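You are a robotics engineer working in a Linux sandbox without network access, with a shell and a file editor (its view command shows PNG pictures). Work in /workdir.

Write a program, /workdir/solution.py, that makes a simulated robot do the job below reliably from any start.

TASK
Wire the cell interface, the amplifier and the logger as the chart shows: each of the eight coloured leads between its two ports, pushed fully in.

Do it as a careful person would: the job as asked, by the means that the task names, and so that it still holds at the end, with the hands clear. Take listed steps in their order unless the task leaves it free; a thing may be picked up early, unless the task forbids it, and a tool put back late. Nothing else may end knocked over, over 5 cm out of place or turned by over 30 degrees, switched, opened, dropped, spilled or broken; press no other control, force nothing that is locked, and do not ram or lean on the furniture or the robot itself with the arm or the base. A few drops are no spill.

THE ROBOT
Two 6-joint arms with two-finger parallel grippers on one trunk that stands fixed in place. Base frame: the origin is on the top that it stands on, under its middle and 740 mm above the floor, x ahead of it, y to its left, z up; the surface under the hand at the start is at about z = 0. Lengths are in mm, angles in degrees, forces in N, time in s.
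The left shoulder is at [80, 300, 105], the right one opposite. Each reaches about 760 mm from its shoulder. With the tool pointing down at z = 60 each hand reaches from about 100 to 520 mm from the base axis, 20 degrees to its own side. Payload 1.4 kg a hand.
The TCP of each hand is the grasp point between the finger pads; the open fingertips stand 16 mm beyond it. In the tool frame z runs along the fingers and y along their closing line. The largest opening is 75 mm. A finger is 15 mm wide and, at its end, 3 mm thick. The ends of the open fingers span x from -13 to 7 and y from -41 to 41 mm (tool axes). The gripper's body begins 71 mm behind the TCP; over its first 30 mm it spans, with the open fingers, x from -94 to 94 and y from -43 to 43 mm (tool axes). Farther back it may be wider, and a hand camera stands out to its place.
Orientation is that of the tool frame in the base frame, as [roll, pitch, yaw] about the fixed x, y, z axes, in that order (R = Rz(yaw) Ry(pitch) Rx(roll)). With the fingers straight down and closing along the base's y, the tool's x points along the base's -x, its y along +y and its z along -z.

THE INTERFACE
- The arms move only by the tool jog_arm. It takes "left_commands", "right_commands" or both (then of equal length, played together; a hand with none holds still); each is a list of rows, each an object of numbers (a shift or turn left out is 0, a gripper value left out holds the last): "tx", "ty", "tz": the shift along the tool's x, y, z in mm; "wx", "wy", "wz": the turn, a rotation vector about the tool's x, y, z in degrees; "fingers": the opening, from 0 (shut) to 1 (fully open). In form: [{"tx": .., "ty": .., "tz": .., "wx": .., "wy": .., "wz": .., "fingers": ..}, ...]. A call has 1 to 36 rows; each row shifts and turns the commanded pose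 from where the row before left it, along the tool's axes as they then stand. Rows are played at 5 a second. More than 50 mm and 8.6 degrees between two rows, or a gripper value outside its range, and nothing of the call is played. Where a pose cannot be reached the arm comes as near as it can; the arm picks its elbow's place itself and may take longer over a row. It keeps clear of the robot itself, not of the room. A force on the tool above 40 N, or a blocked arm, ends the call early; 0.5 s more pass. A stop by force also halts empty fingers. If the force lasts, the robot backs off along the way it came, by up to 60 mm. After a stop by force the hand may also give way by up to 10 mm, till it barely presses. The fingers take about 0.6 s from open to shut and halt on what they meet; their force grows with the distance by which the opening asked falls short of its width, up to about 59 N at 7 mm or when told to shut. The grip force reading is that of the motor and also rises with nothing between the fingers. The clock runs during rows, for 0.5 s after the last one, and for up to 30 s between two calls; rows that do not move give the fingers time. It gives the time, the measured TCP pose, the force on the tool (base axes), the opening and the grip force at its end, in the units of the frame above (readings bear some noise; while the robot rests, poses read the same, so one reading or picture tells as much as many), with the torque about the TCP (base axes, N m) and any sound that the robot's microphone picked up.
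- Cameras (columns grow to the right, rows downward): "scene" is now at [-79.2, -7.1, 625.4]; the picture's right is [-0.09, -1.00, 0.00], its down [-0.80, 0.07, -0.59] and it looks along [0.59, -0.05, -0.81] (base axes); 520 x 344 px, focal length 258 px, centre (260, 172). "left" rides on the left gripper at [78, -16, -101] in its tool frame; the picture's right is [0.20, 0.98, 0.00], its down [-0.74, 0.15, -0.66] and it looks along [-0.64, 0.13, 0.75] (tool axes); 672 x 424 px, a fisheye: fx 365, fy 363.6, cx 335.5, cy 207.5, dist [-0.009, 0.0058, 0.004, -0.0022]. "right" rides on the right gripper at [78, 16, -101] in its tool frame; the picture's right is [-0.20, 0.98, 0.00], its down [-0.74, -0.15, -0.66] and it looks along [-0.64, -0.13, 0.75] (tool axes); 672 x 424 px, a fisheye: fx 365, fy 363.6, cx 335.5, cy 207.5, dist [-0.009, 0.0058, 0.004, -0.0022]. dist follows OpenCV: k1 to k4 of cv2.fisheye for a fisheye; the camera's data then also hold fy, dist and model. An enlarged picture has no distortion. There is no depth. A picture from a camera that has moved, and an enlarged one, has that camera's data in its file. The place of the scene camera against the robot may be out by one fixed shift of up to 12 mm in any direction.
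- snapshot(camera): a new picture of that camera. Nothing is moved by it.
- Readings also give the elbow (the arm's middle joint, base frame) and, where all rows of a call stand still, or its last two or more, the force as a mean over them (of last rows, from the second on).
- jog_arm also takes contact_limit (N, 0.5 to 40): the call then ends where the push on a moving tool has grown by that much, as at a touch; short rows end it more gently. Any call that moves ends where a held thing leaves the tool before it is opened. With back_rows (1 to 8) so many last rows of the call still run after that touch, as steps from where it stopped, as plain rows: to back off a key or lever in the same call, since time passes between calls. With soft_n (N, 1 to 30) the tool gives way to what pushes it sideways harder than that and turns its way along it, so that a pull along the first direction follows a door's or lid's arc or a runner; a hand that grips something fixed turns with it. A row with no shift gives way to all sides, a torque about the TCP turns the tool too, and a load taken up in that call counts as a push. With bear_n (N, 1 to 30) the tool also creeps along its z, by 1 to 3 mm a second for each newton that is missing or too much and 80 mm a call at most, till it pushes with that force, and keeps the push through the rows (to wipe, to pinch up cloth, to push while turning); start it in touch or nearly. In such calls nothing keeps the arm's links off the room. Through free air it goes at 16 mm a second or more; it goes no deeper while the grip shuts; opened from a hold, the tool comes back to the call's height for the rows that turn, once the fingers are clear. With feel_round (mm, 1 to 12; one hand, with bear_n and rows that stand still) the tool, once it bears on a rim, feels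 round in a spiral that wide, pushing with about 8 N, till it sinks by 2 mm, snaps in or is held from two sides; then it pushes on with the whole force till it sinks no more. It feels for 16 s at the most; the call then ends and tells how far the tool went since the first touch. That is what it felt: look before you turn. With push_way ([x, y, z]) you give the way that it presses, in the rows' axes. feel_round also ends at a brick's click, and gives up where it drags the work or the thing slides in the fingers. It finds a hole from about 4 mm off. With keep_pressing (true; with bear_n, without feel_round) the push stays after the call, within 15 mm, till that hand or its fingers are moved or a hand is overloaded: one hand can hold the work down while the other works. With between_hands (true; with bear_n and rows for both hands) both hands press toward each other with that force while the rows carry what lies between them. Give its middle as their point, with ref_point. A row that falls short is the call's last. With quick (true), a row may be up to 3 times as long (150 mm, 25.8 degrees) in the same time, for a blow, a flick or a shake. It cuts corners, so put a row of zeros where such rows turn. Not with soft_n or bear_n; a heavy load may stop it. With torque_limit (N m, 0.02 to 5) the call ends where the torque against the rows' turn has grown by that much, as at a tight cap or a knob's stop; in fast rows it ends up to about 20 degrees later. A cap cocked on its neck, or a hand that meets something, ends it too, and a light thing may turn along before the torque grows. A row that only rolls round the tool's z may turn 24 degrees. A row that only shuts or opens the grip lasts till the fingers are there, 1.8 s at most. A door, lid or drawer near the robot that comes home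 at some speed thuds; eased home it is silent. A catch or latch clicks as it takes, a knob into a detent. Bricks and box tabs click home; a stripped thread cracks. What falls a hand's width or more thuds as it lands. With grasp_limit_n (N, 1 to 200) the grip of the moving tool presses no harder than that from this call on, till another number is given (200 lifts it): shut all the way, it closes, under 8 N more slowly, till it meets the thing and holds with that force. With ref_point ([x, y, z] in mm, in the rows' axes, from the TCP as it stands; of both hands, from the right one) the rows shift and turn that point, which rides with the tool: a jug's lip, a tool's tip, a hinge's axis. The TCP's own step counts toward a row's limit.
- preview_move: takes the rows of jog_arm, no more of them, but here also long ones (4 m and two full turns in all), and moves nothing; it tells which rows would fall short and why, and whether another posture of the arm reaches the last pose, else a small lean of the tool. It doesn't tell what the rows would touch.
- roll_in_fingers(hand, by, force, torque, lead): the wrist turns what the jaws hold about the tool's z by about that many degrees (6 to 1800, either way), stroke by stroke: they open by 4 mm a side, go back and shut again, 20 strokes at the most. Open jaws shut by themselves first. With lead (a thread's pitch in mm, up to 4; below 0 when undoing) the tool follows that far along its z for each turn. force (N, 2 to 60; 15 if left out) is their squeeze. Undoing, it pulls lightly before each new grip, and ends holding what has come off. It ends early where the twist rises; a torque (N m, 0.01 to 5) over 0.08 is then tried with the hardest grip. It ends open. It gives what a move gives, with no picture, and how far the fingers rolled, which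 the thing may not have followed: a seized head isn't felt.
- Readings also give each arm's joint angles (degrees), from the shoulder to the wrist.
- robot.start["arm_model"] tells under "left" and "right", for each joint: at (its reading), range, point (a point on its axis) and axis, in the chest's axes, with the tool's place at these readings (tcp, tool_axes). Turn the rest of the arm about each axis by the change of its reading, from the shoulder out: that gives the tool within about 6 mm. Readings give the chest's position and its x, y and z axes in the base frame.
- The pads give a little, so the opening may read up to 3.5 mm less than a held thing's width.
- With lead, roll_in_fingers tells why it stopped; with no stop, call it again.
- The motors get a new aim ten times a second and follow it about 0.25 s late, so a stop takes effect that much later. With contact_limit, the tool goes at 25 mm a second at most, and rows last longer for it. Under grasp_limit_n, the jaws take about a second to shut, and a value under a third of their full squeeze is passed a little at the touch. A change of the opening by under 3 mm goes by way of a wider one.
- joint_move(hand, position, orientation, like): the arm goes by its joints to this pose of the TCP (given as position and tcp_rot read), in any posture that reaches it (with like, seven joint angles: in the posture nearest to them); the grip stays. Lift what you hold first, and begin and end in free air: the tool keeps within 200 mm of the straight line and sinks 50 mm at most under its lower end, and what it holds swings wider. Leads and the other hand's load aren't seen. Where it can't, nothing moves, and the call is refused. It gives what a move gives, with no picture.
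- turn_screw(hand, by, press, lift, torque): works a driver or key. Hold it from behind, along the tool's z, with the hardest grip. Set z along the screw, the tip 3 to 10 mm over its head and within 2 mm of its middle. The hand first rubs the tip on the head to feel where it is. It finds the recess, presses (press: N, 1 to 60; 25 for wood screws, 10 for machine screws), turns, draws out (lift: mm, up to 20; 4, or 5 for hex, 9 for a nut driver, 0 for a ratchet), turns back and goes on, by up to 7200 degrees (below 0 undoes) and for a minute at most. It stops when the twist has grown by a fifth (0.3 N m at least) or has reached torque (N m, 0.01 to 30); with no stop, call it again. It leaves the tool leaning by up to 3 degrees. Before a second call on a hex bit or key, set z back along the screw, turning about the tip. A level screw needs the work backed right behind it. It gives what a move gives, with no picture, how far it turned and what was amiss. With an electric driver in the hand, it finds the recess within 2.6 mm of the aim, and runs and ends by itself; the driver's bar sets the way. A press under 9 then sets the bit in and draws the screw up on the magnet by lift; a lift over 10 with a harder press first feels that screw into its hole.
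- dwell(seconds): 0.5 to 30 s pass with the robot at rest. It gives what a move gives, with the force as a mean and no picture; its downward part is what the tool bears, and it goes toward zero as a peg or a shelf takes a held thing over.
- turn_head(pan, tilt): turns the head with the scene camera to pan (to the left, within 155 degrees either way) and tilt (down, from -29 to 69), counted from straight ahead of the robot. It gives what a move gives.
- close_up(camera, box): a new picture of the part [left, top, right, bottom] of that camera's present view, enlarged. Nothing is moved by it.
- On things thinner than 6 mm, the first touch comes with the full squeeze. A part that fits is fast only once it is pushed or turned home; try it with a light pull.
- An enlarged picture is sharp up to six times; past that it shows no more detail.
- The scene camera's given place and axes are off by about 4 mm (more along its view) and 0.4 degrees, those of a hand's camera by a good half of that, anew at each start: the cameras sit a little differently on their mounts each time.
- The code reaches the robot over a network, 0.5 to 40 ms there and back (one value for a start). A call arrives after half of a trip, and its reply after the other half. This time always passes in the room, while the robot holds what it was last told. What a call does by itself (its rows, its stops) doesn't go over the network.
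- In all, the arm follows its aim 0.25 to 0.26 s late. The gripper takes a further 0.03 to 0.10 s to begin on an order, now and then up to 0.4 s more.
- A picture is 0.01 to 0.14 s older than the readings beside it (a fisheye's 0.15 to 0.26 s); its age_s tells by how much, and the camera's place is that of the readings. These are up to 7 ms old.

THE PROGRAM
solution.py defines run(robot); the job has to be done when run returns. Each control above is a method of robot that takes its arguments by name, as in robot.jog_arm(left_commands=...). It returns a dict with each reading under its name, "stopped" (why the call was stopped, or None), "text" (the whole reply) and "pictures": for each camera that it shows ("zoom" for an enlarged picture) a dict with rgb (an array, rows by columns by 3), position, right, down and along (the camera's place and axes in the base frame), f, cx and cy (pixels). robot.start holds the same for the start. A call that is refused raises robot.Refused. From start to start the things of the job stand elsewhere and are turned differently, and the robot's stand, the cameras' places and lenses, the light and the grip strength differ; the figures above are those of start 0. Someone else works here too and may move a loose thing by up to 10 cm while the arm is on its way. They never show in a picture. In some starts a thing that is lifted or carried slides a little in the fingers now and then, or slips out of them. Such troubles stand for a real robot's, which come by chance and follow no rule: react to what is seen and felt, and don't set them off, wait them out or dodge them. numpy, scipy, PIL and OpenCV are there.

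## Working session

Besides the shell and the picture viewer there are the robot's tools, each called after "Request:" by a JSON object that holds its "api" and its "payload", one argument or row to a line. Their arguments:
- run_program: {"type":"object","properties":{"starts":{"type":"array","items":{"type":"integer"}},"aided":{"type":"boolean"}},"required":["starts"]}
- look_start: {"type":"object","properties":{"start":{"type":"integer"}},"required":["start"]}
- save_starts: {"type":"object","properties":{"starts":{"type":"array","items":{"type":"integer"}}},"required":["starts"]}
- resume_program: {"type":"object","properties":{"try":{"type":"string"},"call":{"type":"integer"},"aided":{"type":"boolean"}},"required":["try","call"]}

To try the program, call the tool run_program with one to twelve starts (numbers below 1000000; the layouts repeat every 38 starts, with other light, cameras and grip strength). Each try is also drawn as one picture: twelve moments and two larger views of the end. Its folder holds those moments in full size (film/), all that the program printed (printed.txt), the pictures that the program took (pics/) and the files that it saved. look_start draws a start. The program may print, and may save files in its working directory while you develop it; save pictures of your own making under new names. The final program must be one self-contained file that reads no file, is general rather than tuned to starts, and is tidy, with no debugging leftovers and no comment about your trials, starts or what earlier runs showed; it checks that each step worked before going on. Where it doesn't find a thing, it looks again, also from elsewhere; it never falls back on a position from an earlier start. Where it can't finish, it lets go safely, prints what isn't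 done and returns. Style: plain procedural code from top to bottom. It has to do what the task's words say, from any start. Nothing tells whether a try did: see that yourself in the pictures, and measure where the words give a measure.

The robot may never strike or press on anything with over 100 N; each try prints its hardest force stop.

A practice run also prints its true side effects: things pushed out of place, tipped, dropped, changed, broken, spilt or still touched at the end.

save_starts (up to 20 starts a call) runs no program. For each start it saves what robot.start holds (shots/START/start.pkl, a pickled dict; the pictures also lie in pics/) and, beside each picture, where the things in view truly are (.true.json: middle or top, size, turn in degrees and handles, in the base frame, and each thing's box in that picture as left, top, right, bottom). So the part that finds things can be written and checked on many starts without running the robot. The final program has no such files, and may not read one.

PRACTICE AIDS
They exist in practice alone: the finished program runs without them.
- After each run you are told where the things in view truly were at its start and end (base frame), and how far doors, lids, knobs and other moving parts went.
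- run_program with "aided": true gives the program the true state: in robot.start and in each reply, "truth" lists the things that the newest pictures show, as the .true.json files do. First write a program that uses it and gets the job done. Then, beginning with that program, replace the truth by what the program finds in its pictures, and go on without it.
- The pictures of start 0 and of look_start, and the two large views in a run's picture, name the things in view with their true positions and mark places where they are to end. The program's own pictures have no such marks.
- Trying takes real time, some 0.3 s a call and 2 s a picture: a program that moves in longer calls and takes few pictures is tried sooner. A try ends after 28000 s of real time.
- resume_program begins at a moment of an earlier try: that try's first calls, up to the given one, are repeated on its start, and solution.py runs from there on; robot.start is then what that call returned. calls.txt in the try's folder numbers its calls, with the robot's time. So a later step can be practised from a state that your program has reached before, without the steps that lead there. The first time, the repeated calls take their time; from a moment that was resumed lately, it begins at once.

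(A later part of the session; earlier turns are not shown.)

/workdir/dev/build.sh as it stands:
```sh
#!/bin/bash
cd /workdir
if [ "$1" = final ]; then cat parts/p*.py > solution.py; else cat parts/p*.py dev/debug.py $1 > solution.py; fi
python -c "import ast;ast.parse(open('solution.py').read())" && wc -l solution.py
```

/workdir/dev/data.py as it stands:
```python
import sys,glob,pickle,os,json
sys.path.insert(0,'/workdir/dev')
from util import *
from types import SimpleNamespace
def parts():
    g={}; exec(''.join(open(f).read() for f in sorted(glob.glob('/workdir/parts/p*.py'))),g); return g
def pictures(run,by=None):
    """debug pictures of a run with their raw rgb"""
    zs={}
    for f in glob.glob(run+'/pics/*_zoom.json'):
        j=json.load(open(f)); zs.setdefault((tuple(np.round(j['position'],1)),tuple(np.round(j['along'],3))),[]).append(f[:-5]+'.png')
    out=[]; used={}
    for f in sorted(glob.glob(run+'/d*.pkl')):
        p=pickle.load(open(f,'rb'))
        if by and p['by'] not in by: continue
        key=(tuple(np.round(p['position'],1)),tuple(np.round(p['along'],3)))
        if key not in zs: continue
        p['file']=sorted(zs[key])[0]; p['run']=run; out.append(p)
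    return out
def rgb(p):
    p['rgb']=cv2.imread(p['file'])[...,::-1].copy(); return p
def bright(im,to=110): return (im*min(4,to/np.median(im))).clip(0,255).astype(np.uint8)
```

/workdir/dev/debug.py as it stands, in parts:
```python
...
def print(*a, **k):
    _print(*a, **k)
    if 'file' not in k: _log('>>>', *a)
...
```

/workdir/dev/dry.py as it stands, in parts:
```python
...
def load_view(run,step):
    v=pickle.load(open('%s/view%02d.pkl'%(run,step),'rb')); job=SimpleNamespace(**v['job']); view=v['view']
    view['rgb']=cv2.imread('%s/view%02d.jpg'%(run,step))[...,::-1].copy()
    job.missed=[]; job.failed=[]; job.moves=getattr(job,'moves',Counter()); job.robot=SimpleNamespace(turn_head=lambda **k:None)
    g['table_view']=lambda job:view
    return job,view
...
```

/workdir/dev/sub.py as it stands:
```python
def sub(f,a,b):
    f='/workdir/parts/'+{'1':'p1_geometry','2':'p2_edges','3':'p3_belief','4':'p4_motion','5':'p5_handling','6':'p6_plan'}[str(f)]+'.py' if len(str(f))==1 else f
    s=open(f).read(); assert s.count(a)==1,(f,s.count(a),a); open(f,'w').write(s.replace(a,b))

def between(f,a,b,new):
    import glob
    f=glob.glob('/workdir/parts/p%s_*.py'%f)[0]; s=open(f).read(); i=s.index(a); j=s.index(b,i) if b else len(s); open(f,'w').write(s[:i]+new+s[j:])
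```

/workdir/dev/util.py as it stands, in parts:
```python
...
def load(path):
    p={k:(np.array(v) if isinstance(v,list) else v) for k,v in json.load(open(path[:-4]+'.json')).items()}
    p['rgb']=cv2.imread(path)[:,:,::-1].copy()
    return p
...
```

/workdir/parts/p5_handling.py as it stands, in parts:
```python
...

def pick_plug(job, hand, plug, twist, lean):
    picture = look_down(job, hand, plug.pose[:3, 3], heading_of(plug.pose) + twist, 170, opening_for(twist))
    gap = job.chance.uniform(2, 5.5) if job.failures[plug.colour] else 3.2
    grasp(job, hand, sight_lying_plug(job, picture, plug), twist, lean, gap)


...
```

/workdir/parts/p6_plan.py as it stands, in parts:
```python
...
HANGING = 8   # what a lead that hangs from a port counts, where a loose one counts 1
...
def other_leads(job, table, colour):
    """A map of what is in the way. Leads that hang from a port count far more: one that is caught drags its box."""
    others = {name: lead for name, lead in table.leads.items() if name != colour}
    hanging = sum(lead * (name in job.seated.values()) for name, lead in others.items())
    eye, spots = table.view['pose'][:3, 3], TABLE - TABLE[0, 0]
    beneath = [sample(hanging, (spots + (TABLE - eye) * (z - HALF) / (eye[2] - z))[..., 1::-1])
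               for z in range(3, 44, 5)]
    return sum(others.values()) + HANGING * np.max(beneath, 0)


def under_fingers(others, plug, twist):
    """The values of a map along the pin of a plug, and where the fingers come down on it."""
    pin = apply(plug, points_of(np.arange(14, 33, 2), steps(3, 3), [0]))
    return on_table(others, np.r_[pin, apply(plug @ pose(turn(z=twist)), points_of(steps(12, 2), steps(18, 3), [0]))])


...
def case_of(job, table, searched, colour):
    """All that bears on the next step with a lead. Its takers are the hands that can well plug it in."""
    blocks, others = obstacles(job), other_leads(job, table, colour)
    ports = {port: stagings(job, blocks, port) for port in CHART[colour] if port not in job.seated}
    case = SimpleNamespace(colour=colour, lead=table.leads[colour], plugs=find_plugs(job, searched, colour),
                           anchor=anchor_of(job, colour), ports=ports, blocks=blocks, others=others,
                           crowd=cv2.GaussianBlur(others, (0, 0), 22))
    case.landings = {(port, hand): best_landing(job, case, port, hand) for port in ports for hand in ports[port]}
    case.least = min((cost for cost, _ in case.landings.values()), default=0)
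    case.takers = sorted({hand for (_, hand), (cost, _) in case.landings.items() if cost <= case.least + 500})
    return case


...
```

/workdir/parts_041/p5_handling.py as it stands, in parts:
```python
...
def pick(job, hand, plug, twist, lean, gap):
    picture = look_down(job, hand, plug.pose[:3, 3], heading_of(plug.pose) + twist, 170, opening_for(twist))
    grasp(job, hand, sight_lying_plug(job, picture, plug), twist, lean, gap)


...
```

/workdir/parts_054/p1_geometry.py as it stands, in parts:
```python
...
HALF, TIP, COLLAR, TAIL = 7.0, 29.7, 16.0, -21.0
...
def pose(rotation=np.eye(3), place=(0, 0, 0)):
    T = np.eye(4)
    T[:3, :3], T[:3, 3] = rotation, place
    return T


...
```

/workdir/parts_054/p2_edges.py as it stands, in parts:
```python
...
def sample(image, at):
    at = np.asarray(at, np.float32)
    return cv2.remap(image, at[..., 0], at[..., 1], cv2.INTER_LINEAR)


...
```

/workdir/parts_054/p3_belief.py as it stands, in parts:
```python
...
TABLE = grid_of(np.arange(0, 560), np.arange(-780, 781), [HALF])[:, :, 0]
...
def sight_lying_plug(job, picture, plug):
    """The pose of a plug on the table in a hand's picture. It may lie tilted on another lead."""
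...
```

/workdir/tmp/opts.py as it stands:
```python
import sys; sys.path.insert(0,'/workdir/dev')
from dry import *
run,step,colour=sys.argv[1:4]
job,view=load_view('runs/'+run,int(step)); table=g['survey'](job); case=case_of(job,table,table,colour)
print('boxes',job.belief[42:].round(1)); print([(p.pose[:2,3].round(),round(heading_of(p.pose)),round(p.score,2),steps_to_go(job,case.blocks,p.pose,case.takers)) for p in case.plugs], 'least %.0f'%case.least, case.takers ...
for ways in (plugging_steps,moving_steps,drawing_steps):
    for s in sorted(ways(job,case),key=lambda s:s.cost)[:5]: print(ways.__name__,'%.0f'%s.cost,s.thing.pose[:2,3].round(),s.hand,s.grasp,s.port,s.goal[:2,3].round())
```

```bash
cd /workdir && python - <<'E'
import sys; sys.path.insert(0,'dev')
from sub import *
sub(6,"""    others = {name: lead for name, lead in table.leads.items() if name != colour}
""","""    others = {name: table.masks[name] * cv2.dilate(lead, np.ones((31, 31)))
              for name, lead in table.leads.items() if name != colour}
""")
sub(6,"""    case.landings = {(port""","""    for plug in case.plugs:
        plug.flanked = under_fingers(others, plug.pose, 0).mean() > 0.02
    case.landings = {(port""")
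sub(5,"""def pick_plug(job, hand, plug, twist, lean):
""","""def pick_plug(job, hand, plug, twist, lean):
    \"\"\"Takes a plug from the table. The fingertips stay above a cable that flanks it, or they would catch it.\"\"\"
""")
sub(5,"""sight_lying_plug(job, picture, plug), twist, lean, gap)""","""sight_lying_plug(job, picture, plug), twist, lean, 6.2 if plug.flanked else gap)""")
E
cat > tmp/cmp.py <<'E'
import sys,re; sys.path.insert(0,'/workdir/dev')
from dry import *
from multiprocessing import Pool
old={}; exec(''.join(open(f).read() for f in sorted(glob.glob('/workdir/parts_054/p*.py'))),old)
def plan(G,run,step):
    job,view=load_view(run,step); t=G['map_leads'](job,view); s=G['choose_step'](job,t,t)
    return s and (s.thing.colour,tuple(s.thing.pose[:2,3].round()),s.hand,s.grasp,s.port or ('DRAW' if s.pick.__name__=='pick_cable' else 'SHIFT' if s.low else 'MOVE'),round(s.cost),getattr(s.thing,'flanked',None))
def one(a):
    cv2.setNumThreads(1); return a,plan(old,*a),plan(g,*a)
if __name__=='__main__':
    res=pickle.load(open('tmp/beside.pkl','rb')); X,Y=np.mgrid[-30:31,-30:31]; todo=[]
    for r in res:
        for s in r:
            if int(s['run'][5:8])>=51 and any(s['maps'][c].sum()>10 for c in ('black','white') if c!=s['colour']): todo.append((s['run'],s['step']))
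    print(len(todo),flush=True); n=0
    with Pool(2) as p:
        for a,o,w in p.imap(one,todo):
            n+=bool(w and w[-1])
            if (o and o[:5])!=(w and w[:5]): print(a[0][5:],a[1],o and o[:6],'=>',w,flush=True)
    print('flanked',n)
E
time python tmp/cmp.py 2>&1 | sed 's/np.float64//g; s/np\.//g'
```

```text
82
052_start38 8 ('orange', ((280.0), (-228.0)), 'left', (0, 42), (0, 1), 346) => ('orange', ((280.0), (-228.0)), 'left', (24, 42), (0, 1), 679, True_)
052_start55 16 ('yellow', ((103.0), (-94.0)), 'left', (0, 42), (0, 2), 3361) => ('yellow', ((170.0), (260.0)), 'right', (12, 42), (1, 3), 3369, False_)
052_start59 9 ('orange', ((237.0), (-250.0)), 'left', (24, 42), (0, 1), 601) => ('orange', ((225.0), (-151.0)), 'left', (0, 42), 'DRAW', 802, None)
053_start107 13 ('green', ((222.0), (-194.0)), 'left', (0, 42), (0, 3), 6) => ('green', ((222.0), (-194.0)), 'left', (12, 42), (0, 3), 60, True_)
053_start81 27 ('green', ((220.0), (-122.0)), 'right', (0, 42), 'MOVE', 3017) => ('green', ((297.0), (-461.0)), 'right', (0, 42), 'MOVE', 2836, False_)
053_start86 7 ('red', ((231.0), (-78.0)), 'left', (12, 42), (1, 1), 290) => ('red', ((231.0), (-78.0)), 'left', (0, 42), (1, 1), 329, True_)
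054_start117 8 ('blue', ((272.0), (5.0)), 'right', (0, 42), (1, 5), 1284) => ('blue', ((240.0), (-349.0)), 'right', (0, 42), (1, 5), 1288, False_)
054_start117 22 ('green', ((244.0), (-198.0)), 'left', (0, 42), (0, 3), 1076) => ('green', ((194.0), (156.0)), 'right', (0, 42), 'MOVE', 1367, False_)
flanked 22
real	5m11.882s
user	9m7.386s
sys	0m36.946s
```

```bash
cd /workdir && python - <<'E'
import sys; sys.path.insert(0,'dev')
from sub import *
between(6,"def other_leads(","def under_fingers(",'''def other_leads(job, table, colour):
    """A map of what is in the way. Leads that hang from a port count far more: one that is caught drags its box."""
    others = {name: lead for name, lead in table.leads.items() if name != colour}
    hanging = sum(lead * (name in job.seated.values()) for name, lead in others.items())
    eye, spots = table.view['pose'][:3, 3], TABLE - TABLE[0, 0]
    beneath = [sample(hanging, (spots + (TABLE - eye) * (z - HALF) / (eye[2] - z))[..., 1::-1])
               for z in range(3, 44, 5)]
    lying = sum(table.masks[name] * cv2.dilate(lead, np.ones((31, 31))) for name, lead in others.items())
    return lying + HANGING * np.max(beneath, 0)


''')
E
python tmp/opts.py 054_start170 11 blue | head -4; python dev/dry.py 054_start170:11 054_start149:5 052_start59:9 054_start117:22 | grep -v rows
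```

```text
boxes [ 363.2  138.1    4.2  397.3  -88.4   -0.3  395.8 -374.7    0.2]
[(array([ 350., -582.]), -90, np.float64(2.11), 0), (array([ 362., -226.]), 87, np.float64(2.04), 12)] least 20 ['left', 'right'] {((0, 4), 'left'): 94, ((0, 4), 'right'): 34, ((1, 5), 'right'): 20}
plugging_steps 89 [ 350. -582.] right (12, 42) (1, 5) [ 349. -248.]
plugging_steps 103 [ 350. -582.] right (12, 42) (0, 4) [325.   7.]
054_start170:11 blue [ 350. -582.] -90 right (12, 42) cost 2336 (1, 5) pick_plug False [ 349. -248.] (array([191.,  -6.]), 85) cpu 1.5 3.2
054_start149:5 blue [ 223. -304.] -84 left (0, 42) cost 100 (0, 4) pick_plug False [341. 213.] False cpu 1.4 2.0
052_start59:9 orange [ 237. -250.] -93 left (24, 42) cost 608 (0, 1) pick_plug False [351. 206.] False cpu 1.3 3.2
054_start117:22 green [ 244. -198.] -84 left (0, 42) cost 1092 (0, 3) pick_plug False [333. 236.] (array([231., 490.]), 73) cpu 1.3 1.3
```

```bash
cd /workdir && python - <<'E'
import re,glob
for run in sorted(glob.glob('runs/05[2-4]_*')):
    text=open(run+'/log.txt').read()
    for b in re.split(r'(?=\n\[\d+ t\d+\] == step)',text):
        m=re.search(r'-> (s\d+ .*?) cost',b)
        if m and ('no room' in b or 'sits badly' in b):
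            l=re.search(r'lying off (.*)',b)
            print(run[5:],m.group(1),'|',l and l.group(1),'|','badly' if 'badly' in b else '')
E
```

```text
052_start151 s3 black [270. 246.] 102 right grasp 0 42 | [-2.9  8.7  6.1 10.2 22.2  5.5] score 0.53 | 
052_start151 s4 black [270. 246.] 102 right grasp -24 42 | [-2.3  6.6  5.7  7.3 13.6 -7.4] score 0.66 | 
052_start151 s6 black [268. 251.] 126 right grasp -24 42 | [ 2.3 -5.1  7.   7.2 13.5 -9.4] score 0.66 | 
052_start59 s11 white [240.  55.] 93 right grasp 0 42 | [ -3.5   1.5   7.9  26.1  17.8 -18. ] score 0.63 | badly
052_start62 s3 red [ 240. -256.] -102 left grasp 0 42 | [ 0.7 -3.7  5.  -9.6 23.7  4.6] score 0.69 | 
052_start62 s4 red [ 240. -256.] -102 left grasp 24 42 | [ -3.   -4.8   5.8 -10.5  17.8   3.3] score 0.48 | 
053_start81 s11 blue [ 248. -296.] -81 left grasp 0 42 | [ 3.9  1.9  3.8 -0.8  3.4  1.2] score 0.62 | 
053_start81 s12 blue [ 248. -297.] -81 left grasp 24 42 | [ 2.5  2.7  3.7 -0.8  3.5  1.6] score 0.64 | 
053_start81 s14 blue [ 291. -247.] -48 left grasp 0 42 | [ 1.9 -0.6  2.7 -0.7  8.6  0.5] score 0.64 | 
053_start81 s15 blue [ 291. -247.] -48 left grasp -24 42 | [ 2.7 -1.2  3.3 -1.   8.4  0.3] score 0.67 | 
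053_start81 s17 blue [ 290. -246.] -51 left grasp 24 42 | [ 2.3 -0.4  3.5 -1.   8.7  4. ] score 0.66 | 
053_start81 s18 blue [ 290. -246.] -51 left grasp -12 42 | [ 3.2  0.   3.5 -2.5  8.6  0.2] score 0.54 | 
053_start81 s30 green [ 270. -257.] -69 left grasp 0 42 | [ 1.7  1.   4.4 -0.9  8.5  2.7] score 0.60 | 
053_start81 s31 green [ 270. -256.] -72 left grasp -24 42 | [ 2.8  0.2  2.5 -1.4  8.5  5.3] score 0.61 | 
053_start81 s32 green [ 270. -257.] -69 left grasp 24 42 | [ 0.6  0.8  3.9 -1.   8.7  3.1] score 0.61 | 
053_start81 s33 green [ 270. -257.] -69 left grasp -12 42 | [ 2.2  0.4  3.7 -1.1  8.5  2.7] score 0.62 | 
053_start82 s4 red [376. 299.] 87 left grasp -24 42 | [-1.7  0.8 -1.6  0.7 -0.4  3. ] score 0.73 | 
054_start170 s3 red [274. 292.] 75 right grasp 0 42 | [ 2.6  5.7  4.1  1.7 23.2 -2.8] score 0.56 | 
054_start170 s5 red [ 218. -149.] -66 left grasp 0 42 | [-0.6 -1.1 10.7 -0.9 -3.5 -5. ] score 0.52 | badly
054_start170 s6 red [ 223. -140.] -63 right grasp 24 42 | [-5.3 -3.1  2.1 -0.5 -2.  -2.6] score 0.47 | 
054_start170 s7 red [ 223. -139.] -63 left grasp -24 42 | [ 3.  -1.8  7.1 -4.6 -7.6 -8.5] score 0.47 | badly
054_start170 s8 red [ 223. -140.] -63 right grasp 24 42 | [ -5.4  -2.5   1.4   0.1 -15.7  -3.7] score 0.63 | 
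054_start189 s3 black [272. 250.] 111 right grasp 0 42 | [10.1  7.1  7.1 13.4 21.1 -8.3] score 0.59 | 
054_start70 s10 white [268. 268.] 84 right grasp 0 42 | [ -4.4   1.2   4.1  12.3  17.6 -10.7] score 0.66 | 
```

```bash
cd /workdir && awk 'length>120' parts/*.py; dev/build.sh && cp solution.py tmp/solution_056.py && rm -rf parts_056 && cp -r parts parts_056
```

```text
1984 solution.py
```

Request:
{"api": "run_program", "payload": {
  "starts": [1006,1023,996,1018,1019,991,1014,1009,988,1025,993,1012]
}}

```text
start 1006: the program ran to its end; ended at 1021 s after 738 calls; force stops 0; side effects: none; picture: runs/057_start1006/film.png
truly, at the start (base frame, mm): yellow lead middle [137.0, 27.0, 3.0]; yellow plug middle [153.0, 209.0, 7.0], turned -81.0 degrees; yellow plug middle [120.0, -154.0, 7.0], turned -117.0 degrees; purple lead middle [251.0, 93.0, 3.0]; purple plug middle [253.0, 276.0, 7.0], turned -77.0 degrees; purple plug middle [248.0, -89.0, 7.0], turned -112.0 degrees; white lead middle [192.0, 4.0, 3.0]; white plug middle [191.0, 187.0, 7.0], turned -69.0 degrees; white plug middle [191.0, -178.0, 7.0], turned -105.0 degrees; red lead middle [374.0, 84.0, 3.0]; red plug middle [426.0, 259.0, 7.0], turned -62.0 degrees; red plug middle [368.0, -102.0, 7.0], turned -141.0 degrees; green lead middle [233.0, -405.0, 3.0]; green plug middle [231.0, -222.0, 7.0], turned -68.0 degrees; green plug middle [232.0, -587.0, 7.0], turned -105.0 degrees; black lead middle [336.0, -474.0, 3.0]
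truly, at the end (base frame, mm): yellow lead middle [310.0, -60.0, 36.0]; yellow plug middle [399.0, -183.0, 42.0], turned 78.0 degrees; yellow plug middle [370.0, 75.0, 42.0], turned -135.0 degrees; purple lead middle [300.0, -122.0, 21.0]; purple plug middle [399.0, -215.0, 42.0], turned 89.0 degrees; purple plug middle [377.0, -21.0, 42.0], turned -130.0 degrees; white lead middle [297.0, -328.0, 23.0]; white plug middle [398.0, -279.0, 42.0], turned 11.0 degrees; white plug middle [399.0, -373.0, 42.0], turned -162.0 degrees; red lead middle [307.0, 16.0, 26.0]; red plug middle [399.0, -119.0, 42.0], turned -70.0 degrees; red plug middle [365.0, 139.0, 42.0], turned -106.0 degrees; green lead middle [299.0, -59.0, 34.0]; green plug middle [398.0, -151.0, 42.0], turned 16.0 degrees; green plug middle [372.0, 43.0, 42.0], turned -105.0 degrees; black lead middle [296.0, -361.0, 22.0]
all eight leads are fully in

start 1023: the program ran to its end; ended at 1061 s after 751 calls; force stops 0; side effects: none; picture: runs/057_start1023/film.png
truly, at the start (base frame, mm): yellow lead middle [160.0, 295.0, 3.0]; yellow plug middle [199.0, 473.0, 7.0], turned -88.0 degrees; yellow plug middle [120.0, 117.0, 7.0], turned -124.0 degrees; purple lead middle [256.0, 283.0, 3.0]; purple plug middle [252.0, 465.0, 7.0], turned -75.0 degrees; purple plug middle [258.0, 100.0, 7.0], turned -111.0 degrees; white lead middle [301.0, 260.0, 3.0]; white plug middle [305.0, 443.0, 7.0], turned -71.0 degrees; white plug middle [294.0, 78.0, 7.0], turned -107.0 degrees; red lead middle [348.0, 266.0, 3.0]; red plug middle [367.0, 448.0, 7.0], turned -79.0 degrees; red plug middle [328.0, 85.0, 7.0], turned -116.0 degrees; green lead middle [241.0, -265.0, 3.0];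 green plug middle [223.0, -85.0, 7.0], turned -68.0 degrees; green plug middle [256.0, -446.0, 7.0], turned -101.0 degrees; black lead middle [234.0, -157.0, 5.0]
truly, at the end (base frame, mm): yellow lead middle [314.0, 144.0, 33.0]; yellow plug middle [384.0, 276.0, 42.0], turned 132.0 degrees; yellow plug middle [399.0, 17.0, 42.0], turned -72.0 degrees; purple lead middle [307.0, 78.0, 22.0]; purple plug middle [398.0, -15.0, 42.0], turned 53.0 degrees; purple plug middle [390.0, 180.0, 42.0], turned -98.0 degrees; white lead middle [291.0, -122.0, 22.0]; white plug middle [367.0, -175.0, 42.0], turned -9.0 degrees; white plug middle [398.0, -79.0, 42.0], turned -148.0 degrees; red lead middle [321.0, 207.0, 20.0]; red plug middle [399.0, 81.0, 42.0], turned 63.0 degrees; red plug middle [380.0, 339.0, 42.0], turned 131.0 degrees; green lead middle [327.0, 173.0, 38.0]; green plug middle [386.0, 244.0, 42.0], turned -61.0 degrees; green plug middle [398.0, 49.0, 42.0], turned -90.0 degrees; black lead middle [283.0, -148.0, 21.0]
all eight leads are fully in

start 996: the program ran to its end; ended at 1056 s after 749 calls; force stops 0; side effects: none; picture: runs/057_start996/film.png
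truly, at the start (base frame, mm): yellow lead middle [157.0, 17.0, 3.0]; yellow plug middle [125.0, 197.0, 7.0], turned -66.0 degrees; yellow plug middle [187.0, -163.0, 7.0], turned -102.0 degrees; purple lead middle [265.0, 115.0, 3.0]; purple plug middle [261.0, 297.0, 7.0], turned -75.0 degrees; purple plug middle [268.0, -68.0, 7.0], turned -110.0 degrees; white lead middle [358.0, 108.0, 3.0]; white plug middle [410.0, 282.0, 7.0], turned -76.0 degrees; white plug middle [305.0, -66.0, 7.0], turned -124.0 degrees; red lead middle [372.0, 75.0, 4.0]; red plug middle [370.0, 255.0, 7.0], turned -88.0 degrees; red plug middle [374.0, -106.0, 7.0], turned -128.0 degrees; green lead middle [176.0, -364.0, 4.0]; green plug middle [134.0, -186.0, 7.0], turned 63.0 degrees; green plug middle [225.0, -542.0, 7.0], turned -69.0 degrees; black lead middle [221.0, -376.0, 3.0]
truly, at the end (base frame, mm): yellow lead middle [318.0, -57.0, 32.0]; yellow plug middle [398.0, -183.0, 42.0], turned 20.0 degrees; yellow plug middle [385.0, 74.0, 42.0], turned -72.0 degrees; purple lead middle [317.0, -140.0, 27.0]; purple plug middle [390.0, -22.0, 42.0], turned 97.0 degrees; purple plug middle [398.0, -215.0, 42.0], turned -102.0 degrees; white lead middle [298.0, -331.0, 20.0]; white plug middle [378.0, -382.0, 42.0], turned -23.0 degrees; white plug middle [398.0, -279.0, 42.0], turned -133.0 degrees; red lead middle [320.0, 5.0, 24.0]; red plug middle [399.0, -119.0, 42.0], turned 52.0 degrees; red plug middle [382.0, 138.0, 42.0], turned -143.0 degrees; green lead middle [302.0, -60.0, 25.0]; green plug middle [387.0, 42.0, 42.0], turned 73.0 degrees; green plug middle [398.0, -151.0, 42.0], turned -142.0 degrees; black lead middle [298.0, -362.0, 23.0]
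all eight leads are fully in

start 1018: the program ran to its end; ended at 1433 s after 930 calls; force stops 1, the hardest at 48 N; side effects: none; picture: runs/057_start1018/film.png
truly, at the start (base frame, mm): yellow lead middle [99.0, 87.0, 3.0]; yellow plug middle [147.0, 263.0, 7.0], turned -91.0 degrees; yellow plug middle [50.0, -89.0, 7.0], turned -127.0 degrees; purple lead middle [194.0, 190.0, 3.0]; purple plug middle [202.0, 8.0, 7.0], turned -109.0 degrees; white lead middle [248.0, 199.0, 3.0]; white plug middle [237.0, 382.0, 7.0], turned -66.0 degrees; white plug middle [257.0, 17.0, 7.0], turned -102.0 degrees; red lead middle [297.0, 201.0, 3.0]; red plug middle [281.0, 382.0, 7.0], turned -68.0 degrees; red plug middle [311.0, 19.0, 7.0], turned -105.0 degrees; green lead middle [153.0, -370.0, 3.0]; green plug middle [144.0, -188.0, 7.0], turned -67.0 degrees; green plug middle [160.0, -552.0, 7.0], turned -103.0 degrees; black lead middle [201.0, -295.0, 3.0]; black plug middle [184.0, -113.0, 7.0], turned -64.0 degrees
truly, at the end (base frame, mm): yellow lead middle [274.0, -6.0, 37.0]; yellow plug middle [349.0, -133.0, 42.0], turned 26.0 degrees; yellow plug middle [349.0, 121.0, 42.0], turned -72.0 degrees; purple lead middle [259.0, -71.0, 27.0]; purple plug middle [348.0, -165.0, 42.0], turned 105.0 degrees; purple plug middle [349.0, 25.0, 42.0], turned -118.0 degrees; white lead middle [254.0, -222.0, 23.0]; white plug middle [296.0, -311.0, 42.0], turned -91.0 degrees; white plug middle [348.0, -229.0, 42.0], turned -135.0 degrees; red lead middle [276.0, 59.0, 25.0]; red plug middle [349.0, -69.0, 42.0], turned 3.0 degrees; red plug middle [349.0, 185.0, 42.0], turned -135.0 degrees; green lead middle [256.0, -7.0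, 28.0]; green plug middle [349.0, 89.0, 42.0], turned 60.0 degrees; green plug middle [349.0, -101.0, 42.0], turned 146.0 degrees; black lead middle [224.0, -280.0, 22.0]
white lead: the right arm is held back
white lead: the plug is not where it was
white lead: the plug is not where it was
not done, or not seen to be fully in: white

start 1019: the program ran to its end; ended at 1074 s after 744 calls; force stops 0; side effects: none; picture: runs/057_start1019/film.png
truly, at the start (base frame, mm): yellow lead middle [166.0, 291.0, 3.0]; yellow plug middle [192.0, 471.0, 7.0], turned -88.0 degrees; yellow plug middle [136.0, 113.0, 7.0], turned -115.0 degrees; purple lead middle [149.0, 195.0, 4.0]; purple plug middle [154.0, 13.0, 7.0], turned -115.0 degrees; white lead middle [348.0, 312.0, 3.0]; white plug middle [389.0, 490.0, 7.0], turned -82.0 degrees; white plug middle [306.0, 135.0, 7.0], turned -118.0 degrees; red lead middle [394.0, 339.0, 3.0]; red plug middle [435.0, 516.0, 7.0], turned -86.0 degrees; red plug middle [350.0, 161.0, 7.0], turned -123.0 degrees; green lead middle [201.0, -85.0, 7.0]; green plug middle [253.0, 89.0, 7.0], turned -105.0 degrees; green plug middle [146.0, -260.0, 7.0], turned -91.0 degrees; black lead middle [243.0, -162.0, 3.0]; black plug middle [240.0, 21.0, 7.0], turned -87.0 degrees
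truly, at the end (base frame, mm): yellow lead middle [323.0, 144.0, 36.0]; yellow plug middle [399.0, 271.0, 42.0], turned 80.0 degrees; yellow plug middle [398.0, 17.0, 42.0], turned -120.0 degrees; purple lead middle [313.0, 79.0, 23.0]; purple plug middle [398.0, -15.0, 41.0], turned -5.0 degrees; purple plug middle [399.0, 175.0, 42.0], turned -80.0 degrees; white lead middle [301.0, -135.0, 25.0]; white plug middle [399.0, -173.0, 42.0], turned 88.0 degrees; white plug middle [398.0, -79.0, 42.0], turned -170.0 degrees; red lead middle [326.0, 209.0, 20.0]; red plug middle [399.0, 335.0, 42.0], turned -18.0 degrees; red plug middle [399.0, 81.0, 42.0], turned -174.0 degrees; green lead middle [314.0, 154.0, 27.0]; green plug middle [399.0, 49.0, 42.0], turned -80.0 degrees; green plug middle [399.0, 239.0, 42.0], turned 95.0 degrees; black lead middle [298.0, -160.0, 22.0]
all eight leads are fully in

start 991: the program ran to its end; ended at 1202 s after 838 calls; force stops 0; side effects: none; picture: runs/057_start991/film.png
truly, at the start (base frame, mm): yellow lead middle [190.0, 288.0, 3.0]; yellow plug middle [178.0, 471.0, 7.0], turned -72.0 degrees; yellow plug middle [200.0, 106.0, 7.0], turned -108.0 degrees; purple lead middle [261.0, 320.0, 3.0]; purple plug middle [268.0, 503.0, 7.0], turned -78.0 degrees; purple plug middle [252.0, 138.0, 7.0], turned -114.0 degrees; white lead middle [305.0, 310.0, 3.0]; white plug middle [304.0, 493.0, 7.0], turned -69.0 degrees; white plug middle [304.0, 128.0, 7.0], turned -106.0 degrees; red lead middle [373.0, 288.0, 3.0]; red plug middle [403.0, 470.0, 7.0], turned -25.0 degrees; red plug middle [383.0, 105.0, 7.0], turned -124.0 degrees; green lead middle [123.0, -84.0, 3.0]; green plug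 middle [64.0, 89.0, 7.0], turned -50.0 degrees; green plug middle [181.0, -257.0, 7.0], turned -87.0 degrees; black lead middle [214.0, -172.0, 3.0]
truly, at the end (base frame, mm): yellow lead middle [317.0, 141.0, 35.0]; yellow plug middle [372.0, 276.0, 42.0], turned 89.0 degrees; yellow plug middle [398.0, 17.0, 42.0], turned -145.0 degrees; purple lead middle [301.0, 76.0, 27.0]; purple plug middle [398.0, -15.0, 42.0], turned 111.0 degrees; purple plug middle [384.0, 181.0, 42.0], turned -108.0 degrees; white lead middle [301.0, -132.0, 25.0]; white plug middle [399.0, -173.0, 42.0], turned 37.0 degrees; white plug middle [398.0, -79.0, 42.0], turned -143.0 degrees; red lead middle [307.0, 212.0, 26.0]; red plug middle [399.0, 81.0, 42.0], turned -87.0 degrees; red plug middle [364.0, 340.0, 42.0], turned 88.0 degrees; green lead middle [339.0, 127.0, 30.0]; green plug middle [399.0, 49.0, 42.0], turned -90.0 degrees; green plug middle [376.0, 244.0, 42.0], turned -161.0 degrees; black lead middle [298.0, -159.0, 22.0]
all eight leads are fully in

start 1014: the program ran to its end; ended at 1021 s after 729 calls; force stops 0; side effects: none; picture: runs/057_start1014/film.png
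truly, at the start (base frame, mm): yellow lead middle [117.0, -29.0, 3.0]; yellow plug middle [93.0, 152.0, 7.0], turned -68.0 degrees; yellow plug middle [140.0, -210.0, 7.0], turned -104.0 degrees; purple lead middle [216.0, 112.0, 3.0]; purple plug middle [194.0, 293.0, 7.0], turned -69.0 degrees; purple plug middle [238.0, -69.0, 7.0], turned -105.0 degrees; white lead middle [304.0, 141.0, 3.0]; white plug middle [310.0, 324.0, 7.0], turned -71.0 degrees; white plug middle [296.0, -41.0, 7.0], turned -107.0 degrees; red lead middle [396.0, 124.0, 3.0]; red plug middle [437.0, 302.0, 7.0], turned -86.0 degrees; red plug middle [353.0, -54.0, 7.0], turned -123.0 degrees; green lead middle [169.0, -289.0, 3.0]; green plug middle [166.0, -106.0, 7.0], turned -68.0 degrees; green plug middle [170.0, -471.0, 7.0], turned -105.0 degrees; black lead middle [226.0, -303.0, 5.0]
truly, at the end (base frame, mm): yellow lead middle [323.0, -57.0, 38.0]; yellow plug middle [398.0, -183.0, 42.0], turned 102.0 degrees; yellow plug middle [399.0, 71.0, 42.0], turned -169.0 degrees; purple lead middle [312.0, -120.0, 21.0]; purple plug middle [398.0, -215.0, 42.0], turned 59.0 degrees; purple plug middle [399.0, -25.0, 42.0], turned -105.0 degrees; white lead middle [299.0, -323.0, 26.0]; white plug middle [385.0, -379.0, 42.0], turned 13.0 degrees; white plug middle [398.0, -279.0, 42.0], turned -143.0 degrees; red lead middle [327.0, 8.0, 26.0]; red plug middle [399.0, -119.0, 42.0], turned 43.0 degrees; red plug middle [399.0, 135.0, 42.0], turned 135.0 degrees; green lead middle [308.0, -57.0, 22.0]; green plug middle [399.0, 39.0, 42.0], turned 97.0 degrees; green plug middle [398.0, -151.0, 42.0], turned -151.0 degrees; black lead middle [290.0, -352.0, 21.0]
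all eight leads are fully in

start 1009: the program ran to its end; ended at 1066 s after 757 calls; force stops 0; side effects: none; picture: runs/057_start1009/film.png
truly, at the start (base frame, mm): yellow lead middle [209.0, 165.0, 3.0]; yellow plug middle [190.0, 347.0, 7.0], turned -76.0 degrees; yellow plug middle [226.0, -17.0, 7.0], turned -103.0 degrees; purple lead middle [255.0, 214.0, 3.0]; purple plug middle [244.0, 399.0, 7.0], turned 174.0 degrees; purple plug middle [261.0, 30.0, 7.0], turned 142.0 degrees; white lead middle [243.0, 210.0, 5.0]; white plug middle [295.0, 383.0, 7.0], turned -164.0 degrees; white plug middle [180.0, 40.0, 7.0], turned -111.0 degrees; red lead middle [341.0, 184.0, 3.0]; red plug middle [335.0, 366.0, 7.0], turned -71.0 degrees; red plug middle [344.0, 2.0, 7.0], turned -108.0 degrees; green lead middle [190.0, -218.0, 3.0]; green plug middle [162.0, -37.0, 7.0], turned -59.0 degrees; green plug middle [217.0, -398.0, 7.0], turned -98.0 degrees; black lead middle [260.0, -327.0, 4.0]
truly, at the end (base frame, mm): yellow lead middle [320.0, 42.0, 30.0]; yellow plug middle [384.0, 172.0, 42.0], turned 82.0 degrees; yellow plug middle [399.0, -83.0, 42.0], turned -133.0 degrees; purple lead middle [310.0, -33.0, 25.0]; purple plug middle [383.0, 76.0, 42.0], turned 77.0 degrees; purple plug middle [398.0, -115.0, 42.0], turned -144.0 degrees; white lead middle [303.0, -212.0, 28.0]; white plug middle [396.0, -276.0, 41.0], turned -5.0 degrees; white plug middle [398.0, -179.0, 42.0], turned -128.0 degrees; red lead middle [323.0, 107.0, 22.0]; red plug middle [399.0, -19.0, 42.0], turned -2.0 degrees; red plug middle [385.0, 236.0, 42.0], turned 115.0 degrees; green lead middle [300.0, 42.0, 25.0]; green plug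 middle [384.0, 140.0, 42.0], turned 84.0 degrees; green plug middle [399.0, -51.0, 42.0], turned 159.0 degrees; black lead middle [297.0, -235.0, 20.0]
all eight leads are fully in

start 988: the program ran to its end; ended at 1161 s after 811 calls; force stops 0; side effects: none; picture: runs/057_start988/film.png
truly, at the start (base frame, mm): yellow lead middle [206.0, 156.0, 3.0]; yellow plug middle [223.0, 339.0, 7.0], turned -78.0 degrees; yellow plug middle [185.0, -25.0, 7.0], turned -112.0 degrees; purple lead middle [151.0, 73.0, 3.0]; purple plug middle [172.0, 256.0, 7.0], turned 147.0 degrees; purple plug middle [141.0, -110.0, 7.0], turned -177.0 degrees; white lead middle [290.0, 229.0, 3.0]; white plug middle [293.0, 412.0, 7.0], turned -70.0 degrees; white plug middle [286.0, 47.0, 7.0], turned -106.0 degrees; red lead middle [341.0, 196.0, 3.0]; red plug middle [351.0, 378.0, 7.0], turned -76.0 degrees; red plug middle [329.0, 14.0, 7.0], turned -113.0 degrees; green lead middle [174.0, -290.0, 3.0]; green plug middle [184.0, -107.0, 7.0], turned -72.0 degrees; green plug middle [163.0, -471.0, 7.0], turned -109.0 degrees; black lead middle [306.0, -171.0, 6.0]
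truly, at the end (base frame, mm): yellow lead middle [315.0, 38.0, 26.0]; yellow plug middle [399.0, -83.0, 42.0], turned -10.0 degrees; yellow plug middle [373.0, 170.0, 42.0], turned 143.0 degrees; purple lead middle [298.0, -28.0, 35.0]; purple plug middle [399.0, -115.0, 42.0], turned -9.0 degrees; purple plug middle [384.0, 75.0, 42.0], turned 165.0 degrees; white lead middle [307.0, -227.0, 21.0]; white plug middle [398.0, -273.0, 41.0], turned 9.0 degrees; white plug middle [398.0, -179.0, 42.0], turned -169.0 degrees; red lead middle [312.0, 101.0, 20.0]; red plug middle [399.0, -19.0, 42.0], turned -57.0 degrees; red plug middle [367.0, 234.0, 42.0], turned 142.0 degrees; green lead middle [297.0, 35.0, 22.0]; green plug middle [377.0, 139.0, 42.0], turned 37.0 degrees; green plug middle [398.0, -51.0, 42.0], turned 157.0 degrees; black lead middle [308.0, -259.0, 21.0]
all eight leads are fully in

start 1025: the program ran to its end; ended at 1536 s after 991 calls; force stops 0; side effects: none; picture: runs/057_start1025/film.png
truly, at the start (base frame, mm): yellow lead middle [161.0, 68.0, 5.0]; yellow plug middle [217.0, 239.0, 7.0], turned -115.0 degrees; yellow plug middle [107.0, -104.0, 7.0], turned -129.0 degrees; purple lead middle [176.0, 141.0, 3.0]; purple plug middle [171.0, 323.0, 7.0], turned -67.0 degrees; purple plug middle [187.0, -40.0, 7.0], turned -115.0 degrees; white lead middle [290.0, 161.0, 3.0]; white plug middle [293.0, 344.0, 7.0], turned -70.0 degrees; white plug middle [286.0, -21.0, 7.0], turned -106.0 degrees; red lead middle [357.0, 178.0, 3.0]; red plug middle [374.0, 360.0, 7.0], turned -79.0 degrees; red plug middle [338.0, -3.0, 7.0], turned -115.0 degrees; green lead middle [232.0, -408.0, 3.0]; green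 plug middle [247.0, -225.0, 7.0], turned -74.0 degrees; green plug middle [216.0, -589.0, 7.0], turned -110.0 degrees; black lead middle [342.0, -196.0, 4.0]
truly, at the end (base frame, mm): yellow lead middle [327.0, -9.0, 37.0]; yellow plug middle [399.0, -133.0, 42.0], turned 92.0 degrees; yellow plug middle [399.0, 121.0, 42.0], turned -97.0 degrees; purple lead middle [311.0, -70.0, 25.0]; purple plug middle [398.0, -165.0, 42.0], turned 15.0 degrees; purple plug middle [398.0, 25.0, 42.0], turned -170.0 degrees; white lead middle [304.0, -272.0, 20.0]; white plug middle [394.0, -329.0, 42.0], turned 4.0 degrees; white plug middle [399.0, -229.0, 42.0], turned 179.0 degrees; red lead middle [327.0, 57.0, 25.0]; red plug middle [399.0, -69.0, 42.0], turned 46.0 degrees; red plug middle [399.0, 185.0, 42.0], turned 106.0 degrees; green lead middle [316.0, -7.0, 22.0]; green plug middle [399.0, -101.0, 42.0], turned 10.0 degrees; green plug middle [399.0, 89.0, 42.0], turned -159.0 degrees; black lead middle [330.0, -277.0, 12.0]
black lead: there is no room for the hand
black lead: the plug is not where it was
black lead: the plug is not where it was
black lead: the plug is not where it was
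black lead: the plug is not where it was
black lead: the plug is not where it was
black lead: the plug is not where it was
black lead: the plug is not where it was
black lead: the plug is not where it was
black lead: the plug is not where it was
black lead: the plug is not where it was
black lead: the plug is not where it was
black lead: the plug is not where it was
black lead: the plug is not where it was
not done, or not seen to be fully in: black

start 993: the program ran to its end; ended at 1205 s after 815 calls; force stops 0; side effects: none; picture: runs/057_start993/film.png
truly, at the start (base frame, mm): yellow lead middle [201.0, 197.0, 3.0]; yellow plug middle [229.0, 378.0, 7.0], turned -85.0 degrees; yellow plug middle [171.0, 17.0, 7.0], turned -120.0 degrees; purple lead middle [264.0, 343.0, 3.0]; purple plug middle [271.0, 526.0, 7.0], turned -78.0 degrees; purple plug middle [255.0, 161.0, 7.0], turned -114.0 degrees; white lead middle [382.0, 245.0, 5.0]; white plug middle [401.0, 428.0, 7.0], turned -85.0 degrees; white plug middle [386.0, 63.0, 7.0], turned 57.0 degrees; red lead middle [356.0, 324.0, 3.0]; red plug middle [354.0, 506.0, 7.0], turned -72.0 degrees; red plug middle [355.0, 141.0, 7.0], turned 106.0 degrees; green lead middle [234.0, -296.0, 3.0]; green plug middle [226.0, -110.0, 7.0], turned -9.0 degrees; green plug middle [305.0, -466.0, 7.0], turned -141.0 degrees; black lead middle [213.0, -117.0, 3.0]
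truly, at the end (base frame, mm): yellow lead middle [329.0, 141.0, 26.0]; yellow plug middle [398.0, 17.0, 42.0], turned 58.0 degrees; yellow plug middle [399.0, 271.0, 42.0], turned -126.0 degrees; purple lead middle [320.0, 62.0, 24.0]; purple plug middle [399.0, 175.0, 42.0], turned 77.0 degrees; purple plug middle [398.0, -15.0, 42.0], turned -96.0 degrees; white lead middle [303.0, -139.0, 24.0]; white plug middle [399.0, -172.0, 42.0], turned 85.0 degrees; white plug middle [399.0, -79.0, 42.0], turned -122.0 degrees; red lead middle [325.0, 208.0, 20.0]; red plug middle [399.0, 335.0, 42.0], turned -48.0 degrees; red plug middle [398.0, 81.0, 42.0], turned 153.0 degrees; green lead middle [308.0, 138.0, 31.0]; green plug middle [398.0, 49.0, 42.0], turned 11.0 degrees; green plug middle [399.0, 239.0, 42.0], turned -87.0 degrees; black lead middle [297.0, -160.0, 22.0]
all eight leads are fully in

start 1012: the program ran to its end; ended at 1076 s after 773 calls; force stops 0; side effects: none; picture: runs/057_start1012/film.png
truly, at the start (base frame, mm): yellow lead middle [168.0, 84.0, 3.0]; yellow plug middle [220.0, 259.0, 7.0], turned -93.0 degrees; yellow plug middle [115.0, -90.0, 7.0], turned -128.0 degrees; purple lead middle [263.0, 142.0, 3.0]; purple plug middle [265.0, 324.0, 7.0], turned -77.0 degrees; purple plug middle [258.0, -41.0, 7.0], turned -112.0 degrees; white lead middle [308.0, 140.0, 3.0]; white plug middle [305.0, 323.0, 7.0], turned -68.0 degrees; white plug middle [308.0, -42.0, 7.0], turned -105.0 degrees; red lead middle [424.0, 194.0, 3.0]; red plug middle [492.0, 363.0, 7.0], turned -90.0 degrees; red plug middle [373.0, 18.0, 7.0], turned -127.0 degrees; green lead middle [193.0, -336.0, 3.0]; green plug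 middle [203.0, -154.0, 7.0], turned -72.0 degrees; green plug middle [181.0, -518.0, 7.0], turned -109.0 degrees; black lead middle [267.0, -348.0, 4.0]
truly, at the end (base frame, mm): yellow lead middle [325.0, -7.0, 33.0]; yellow plug middle [399.0, -133.0, 42.0], turned 98.0 degrees; yellow plug middle [399.0, 121.0, 42.0], turned -68.0 degrees; purple lead middle [318.0, -84.0, 26.0]; purple plug middle [399.0, 25.0, 42.0], turned 80.0 degrees; purple plug middle [399.0, -165.0, 42.0], turned -101.0 degrees; white lead middle [295.0, -270.0, 21.0]; white plug middle [372.0, -322.0, 42.0], turned 25.0 degrees; white plug middle [398.0, -229.0, 42.0], turned -128.0 degrees; red lead middle [332.0, 57.0, 18.0]; red plug middle [399.0, -69.0, 42.0], turned -4.0 degrees; red plug middle [398.0, 185.0, 42.0], turned 99.0 degrees; green lead middle [314.0, -7.0, 26.0]; green plug middle [399.0, -101.0, 42.0], turned -24.0 degrees; green plug middle [399.0, 89.0, 42.0], turned -104.0 degrees; black lead middle [290.0, -294.0, 24.0]
all eight leads are fully in
```

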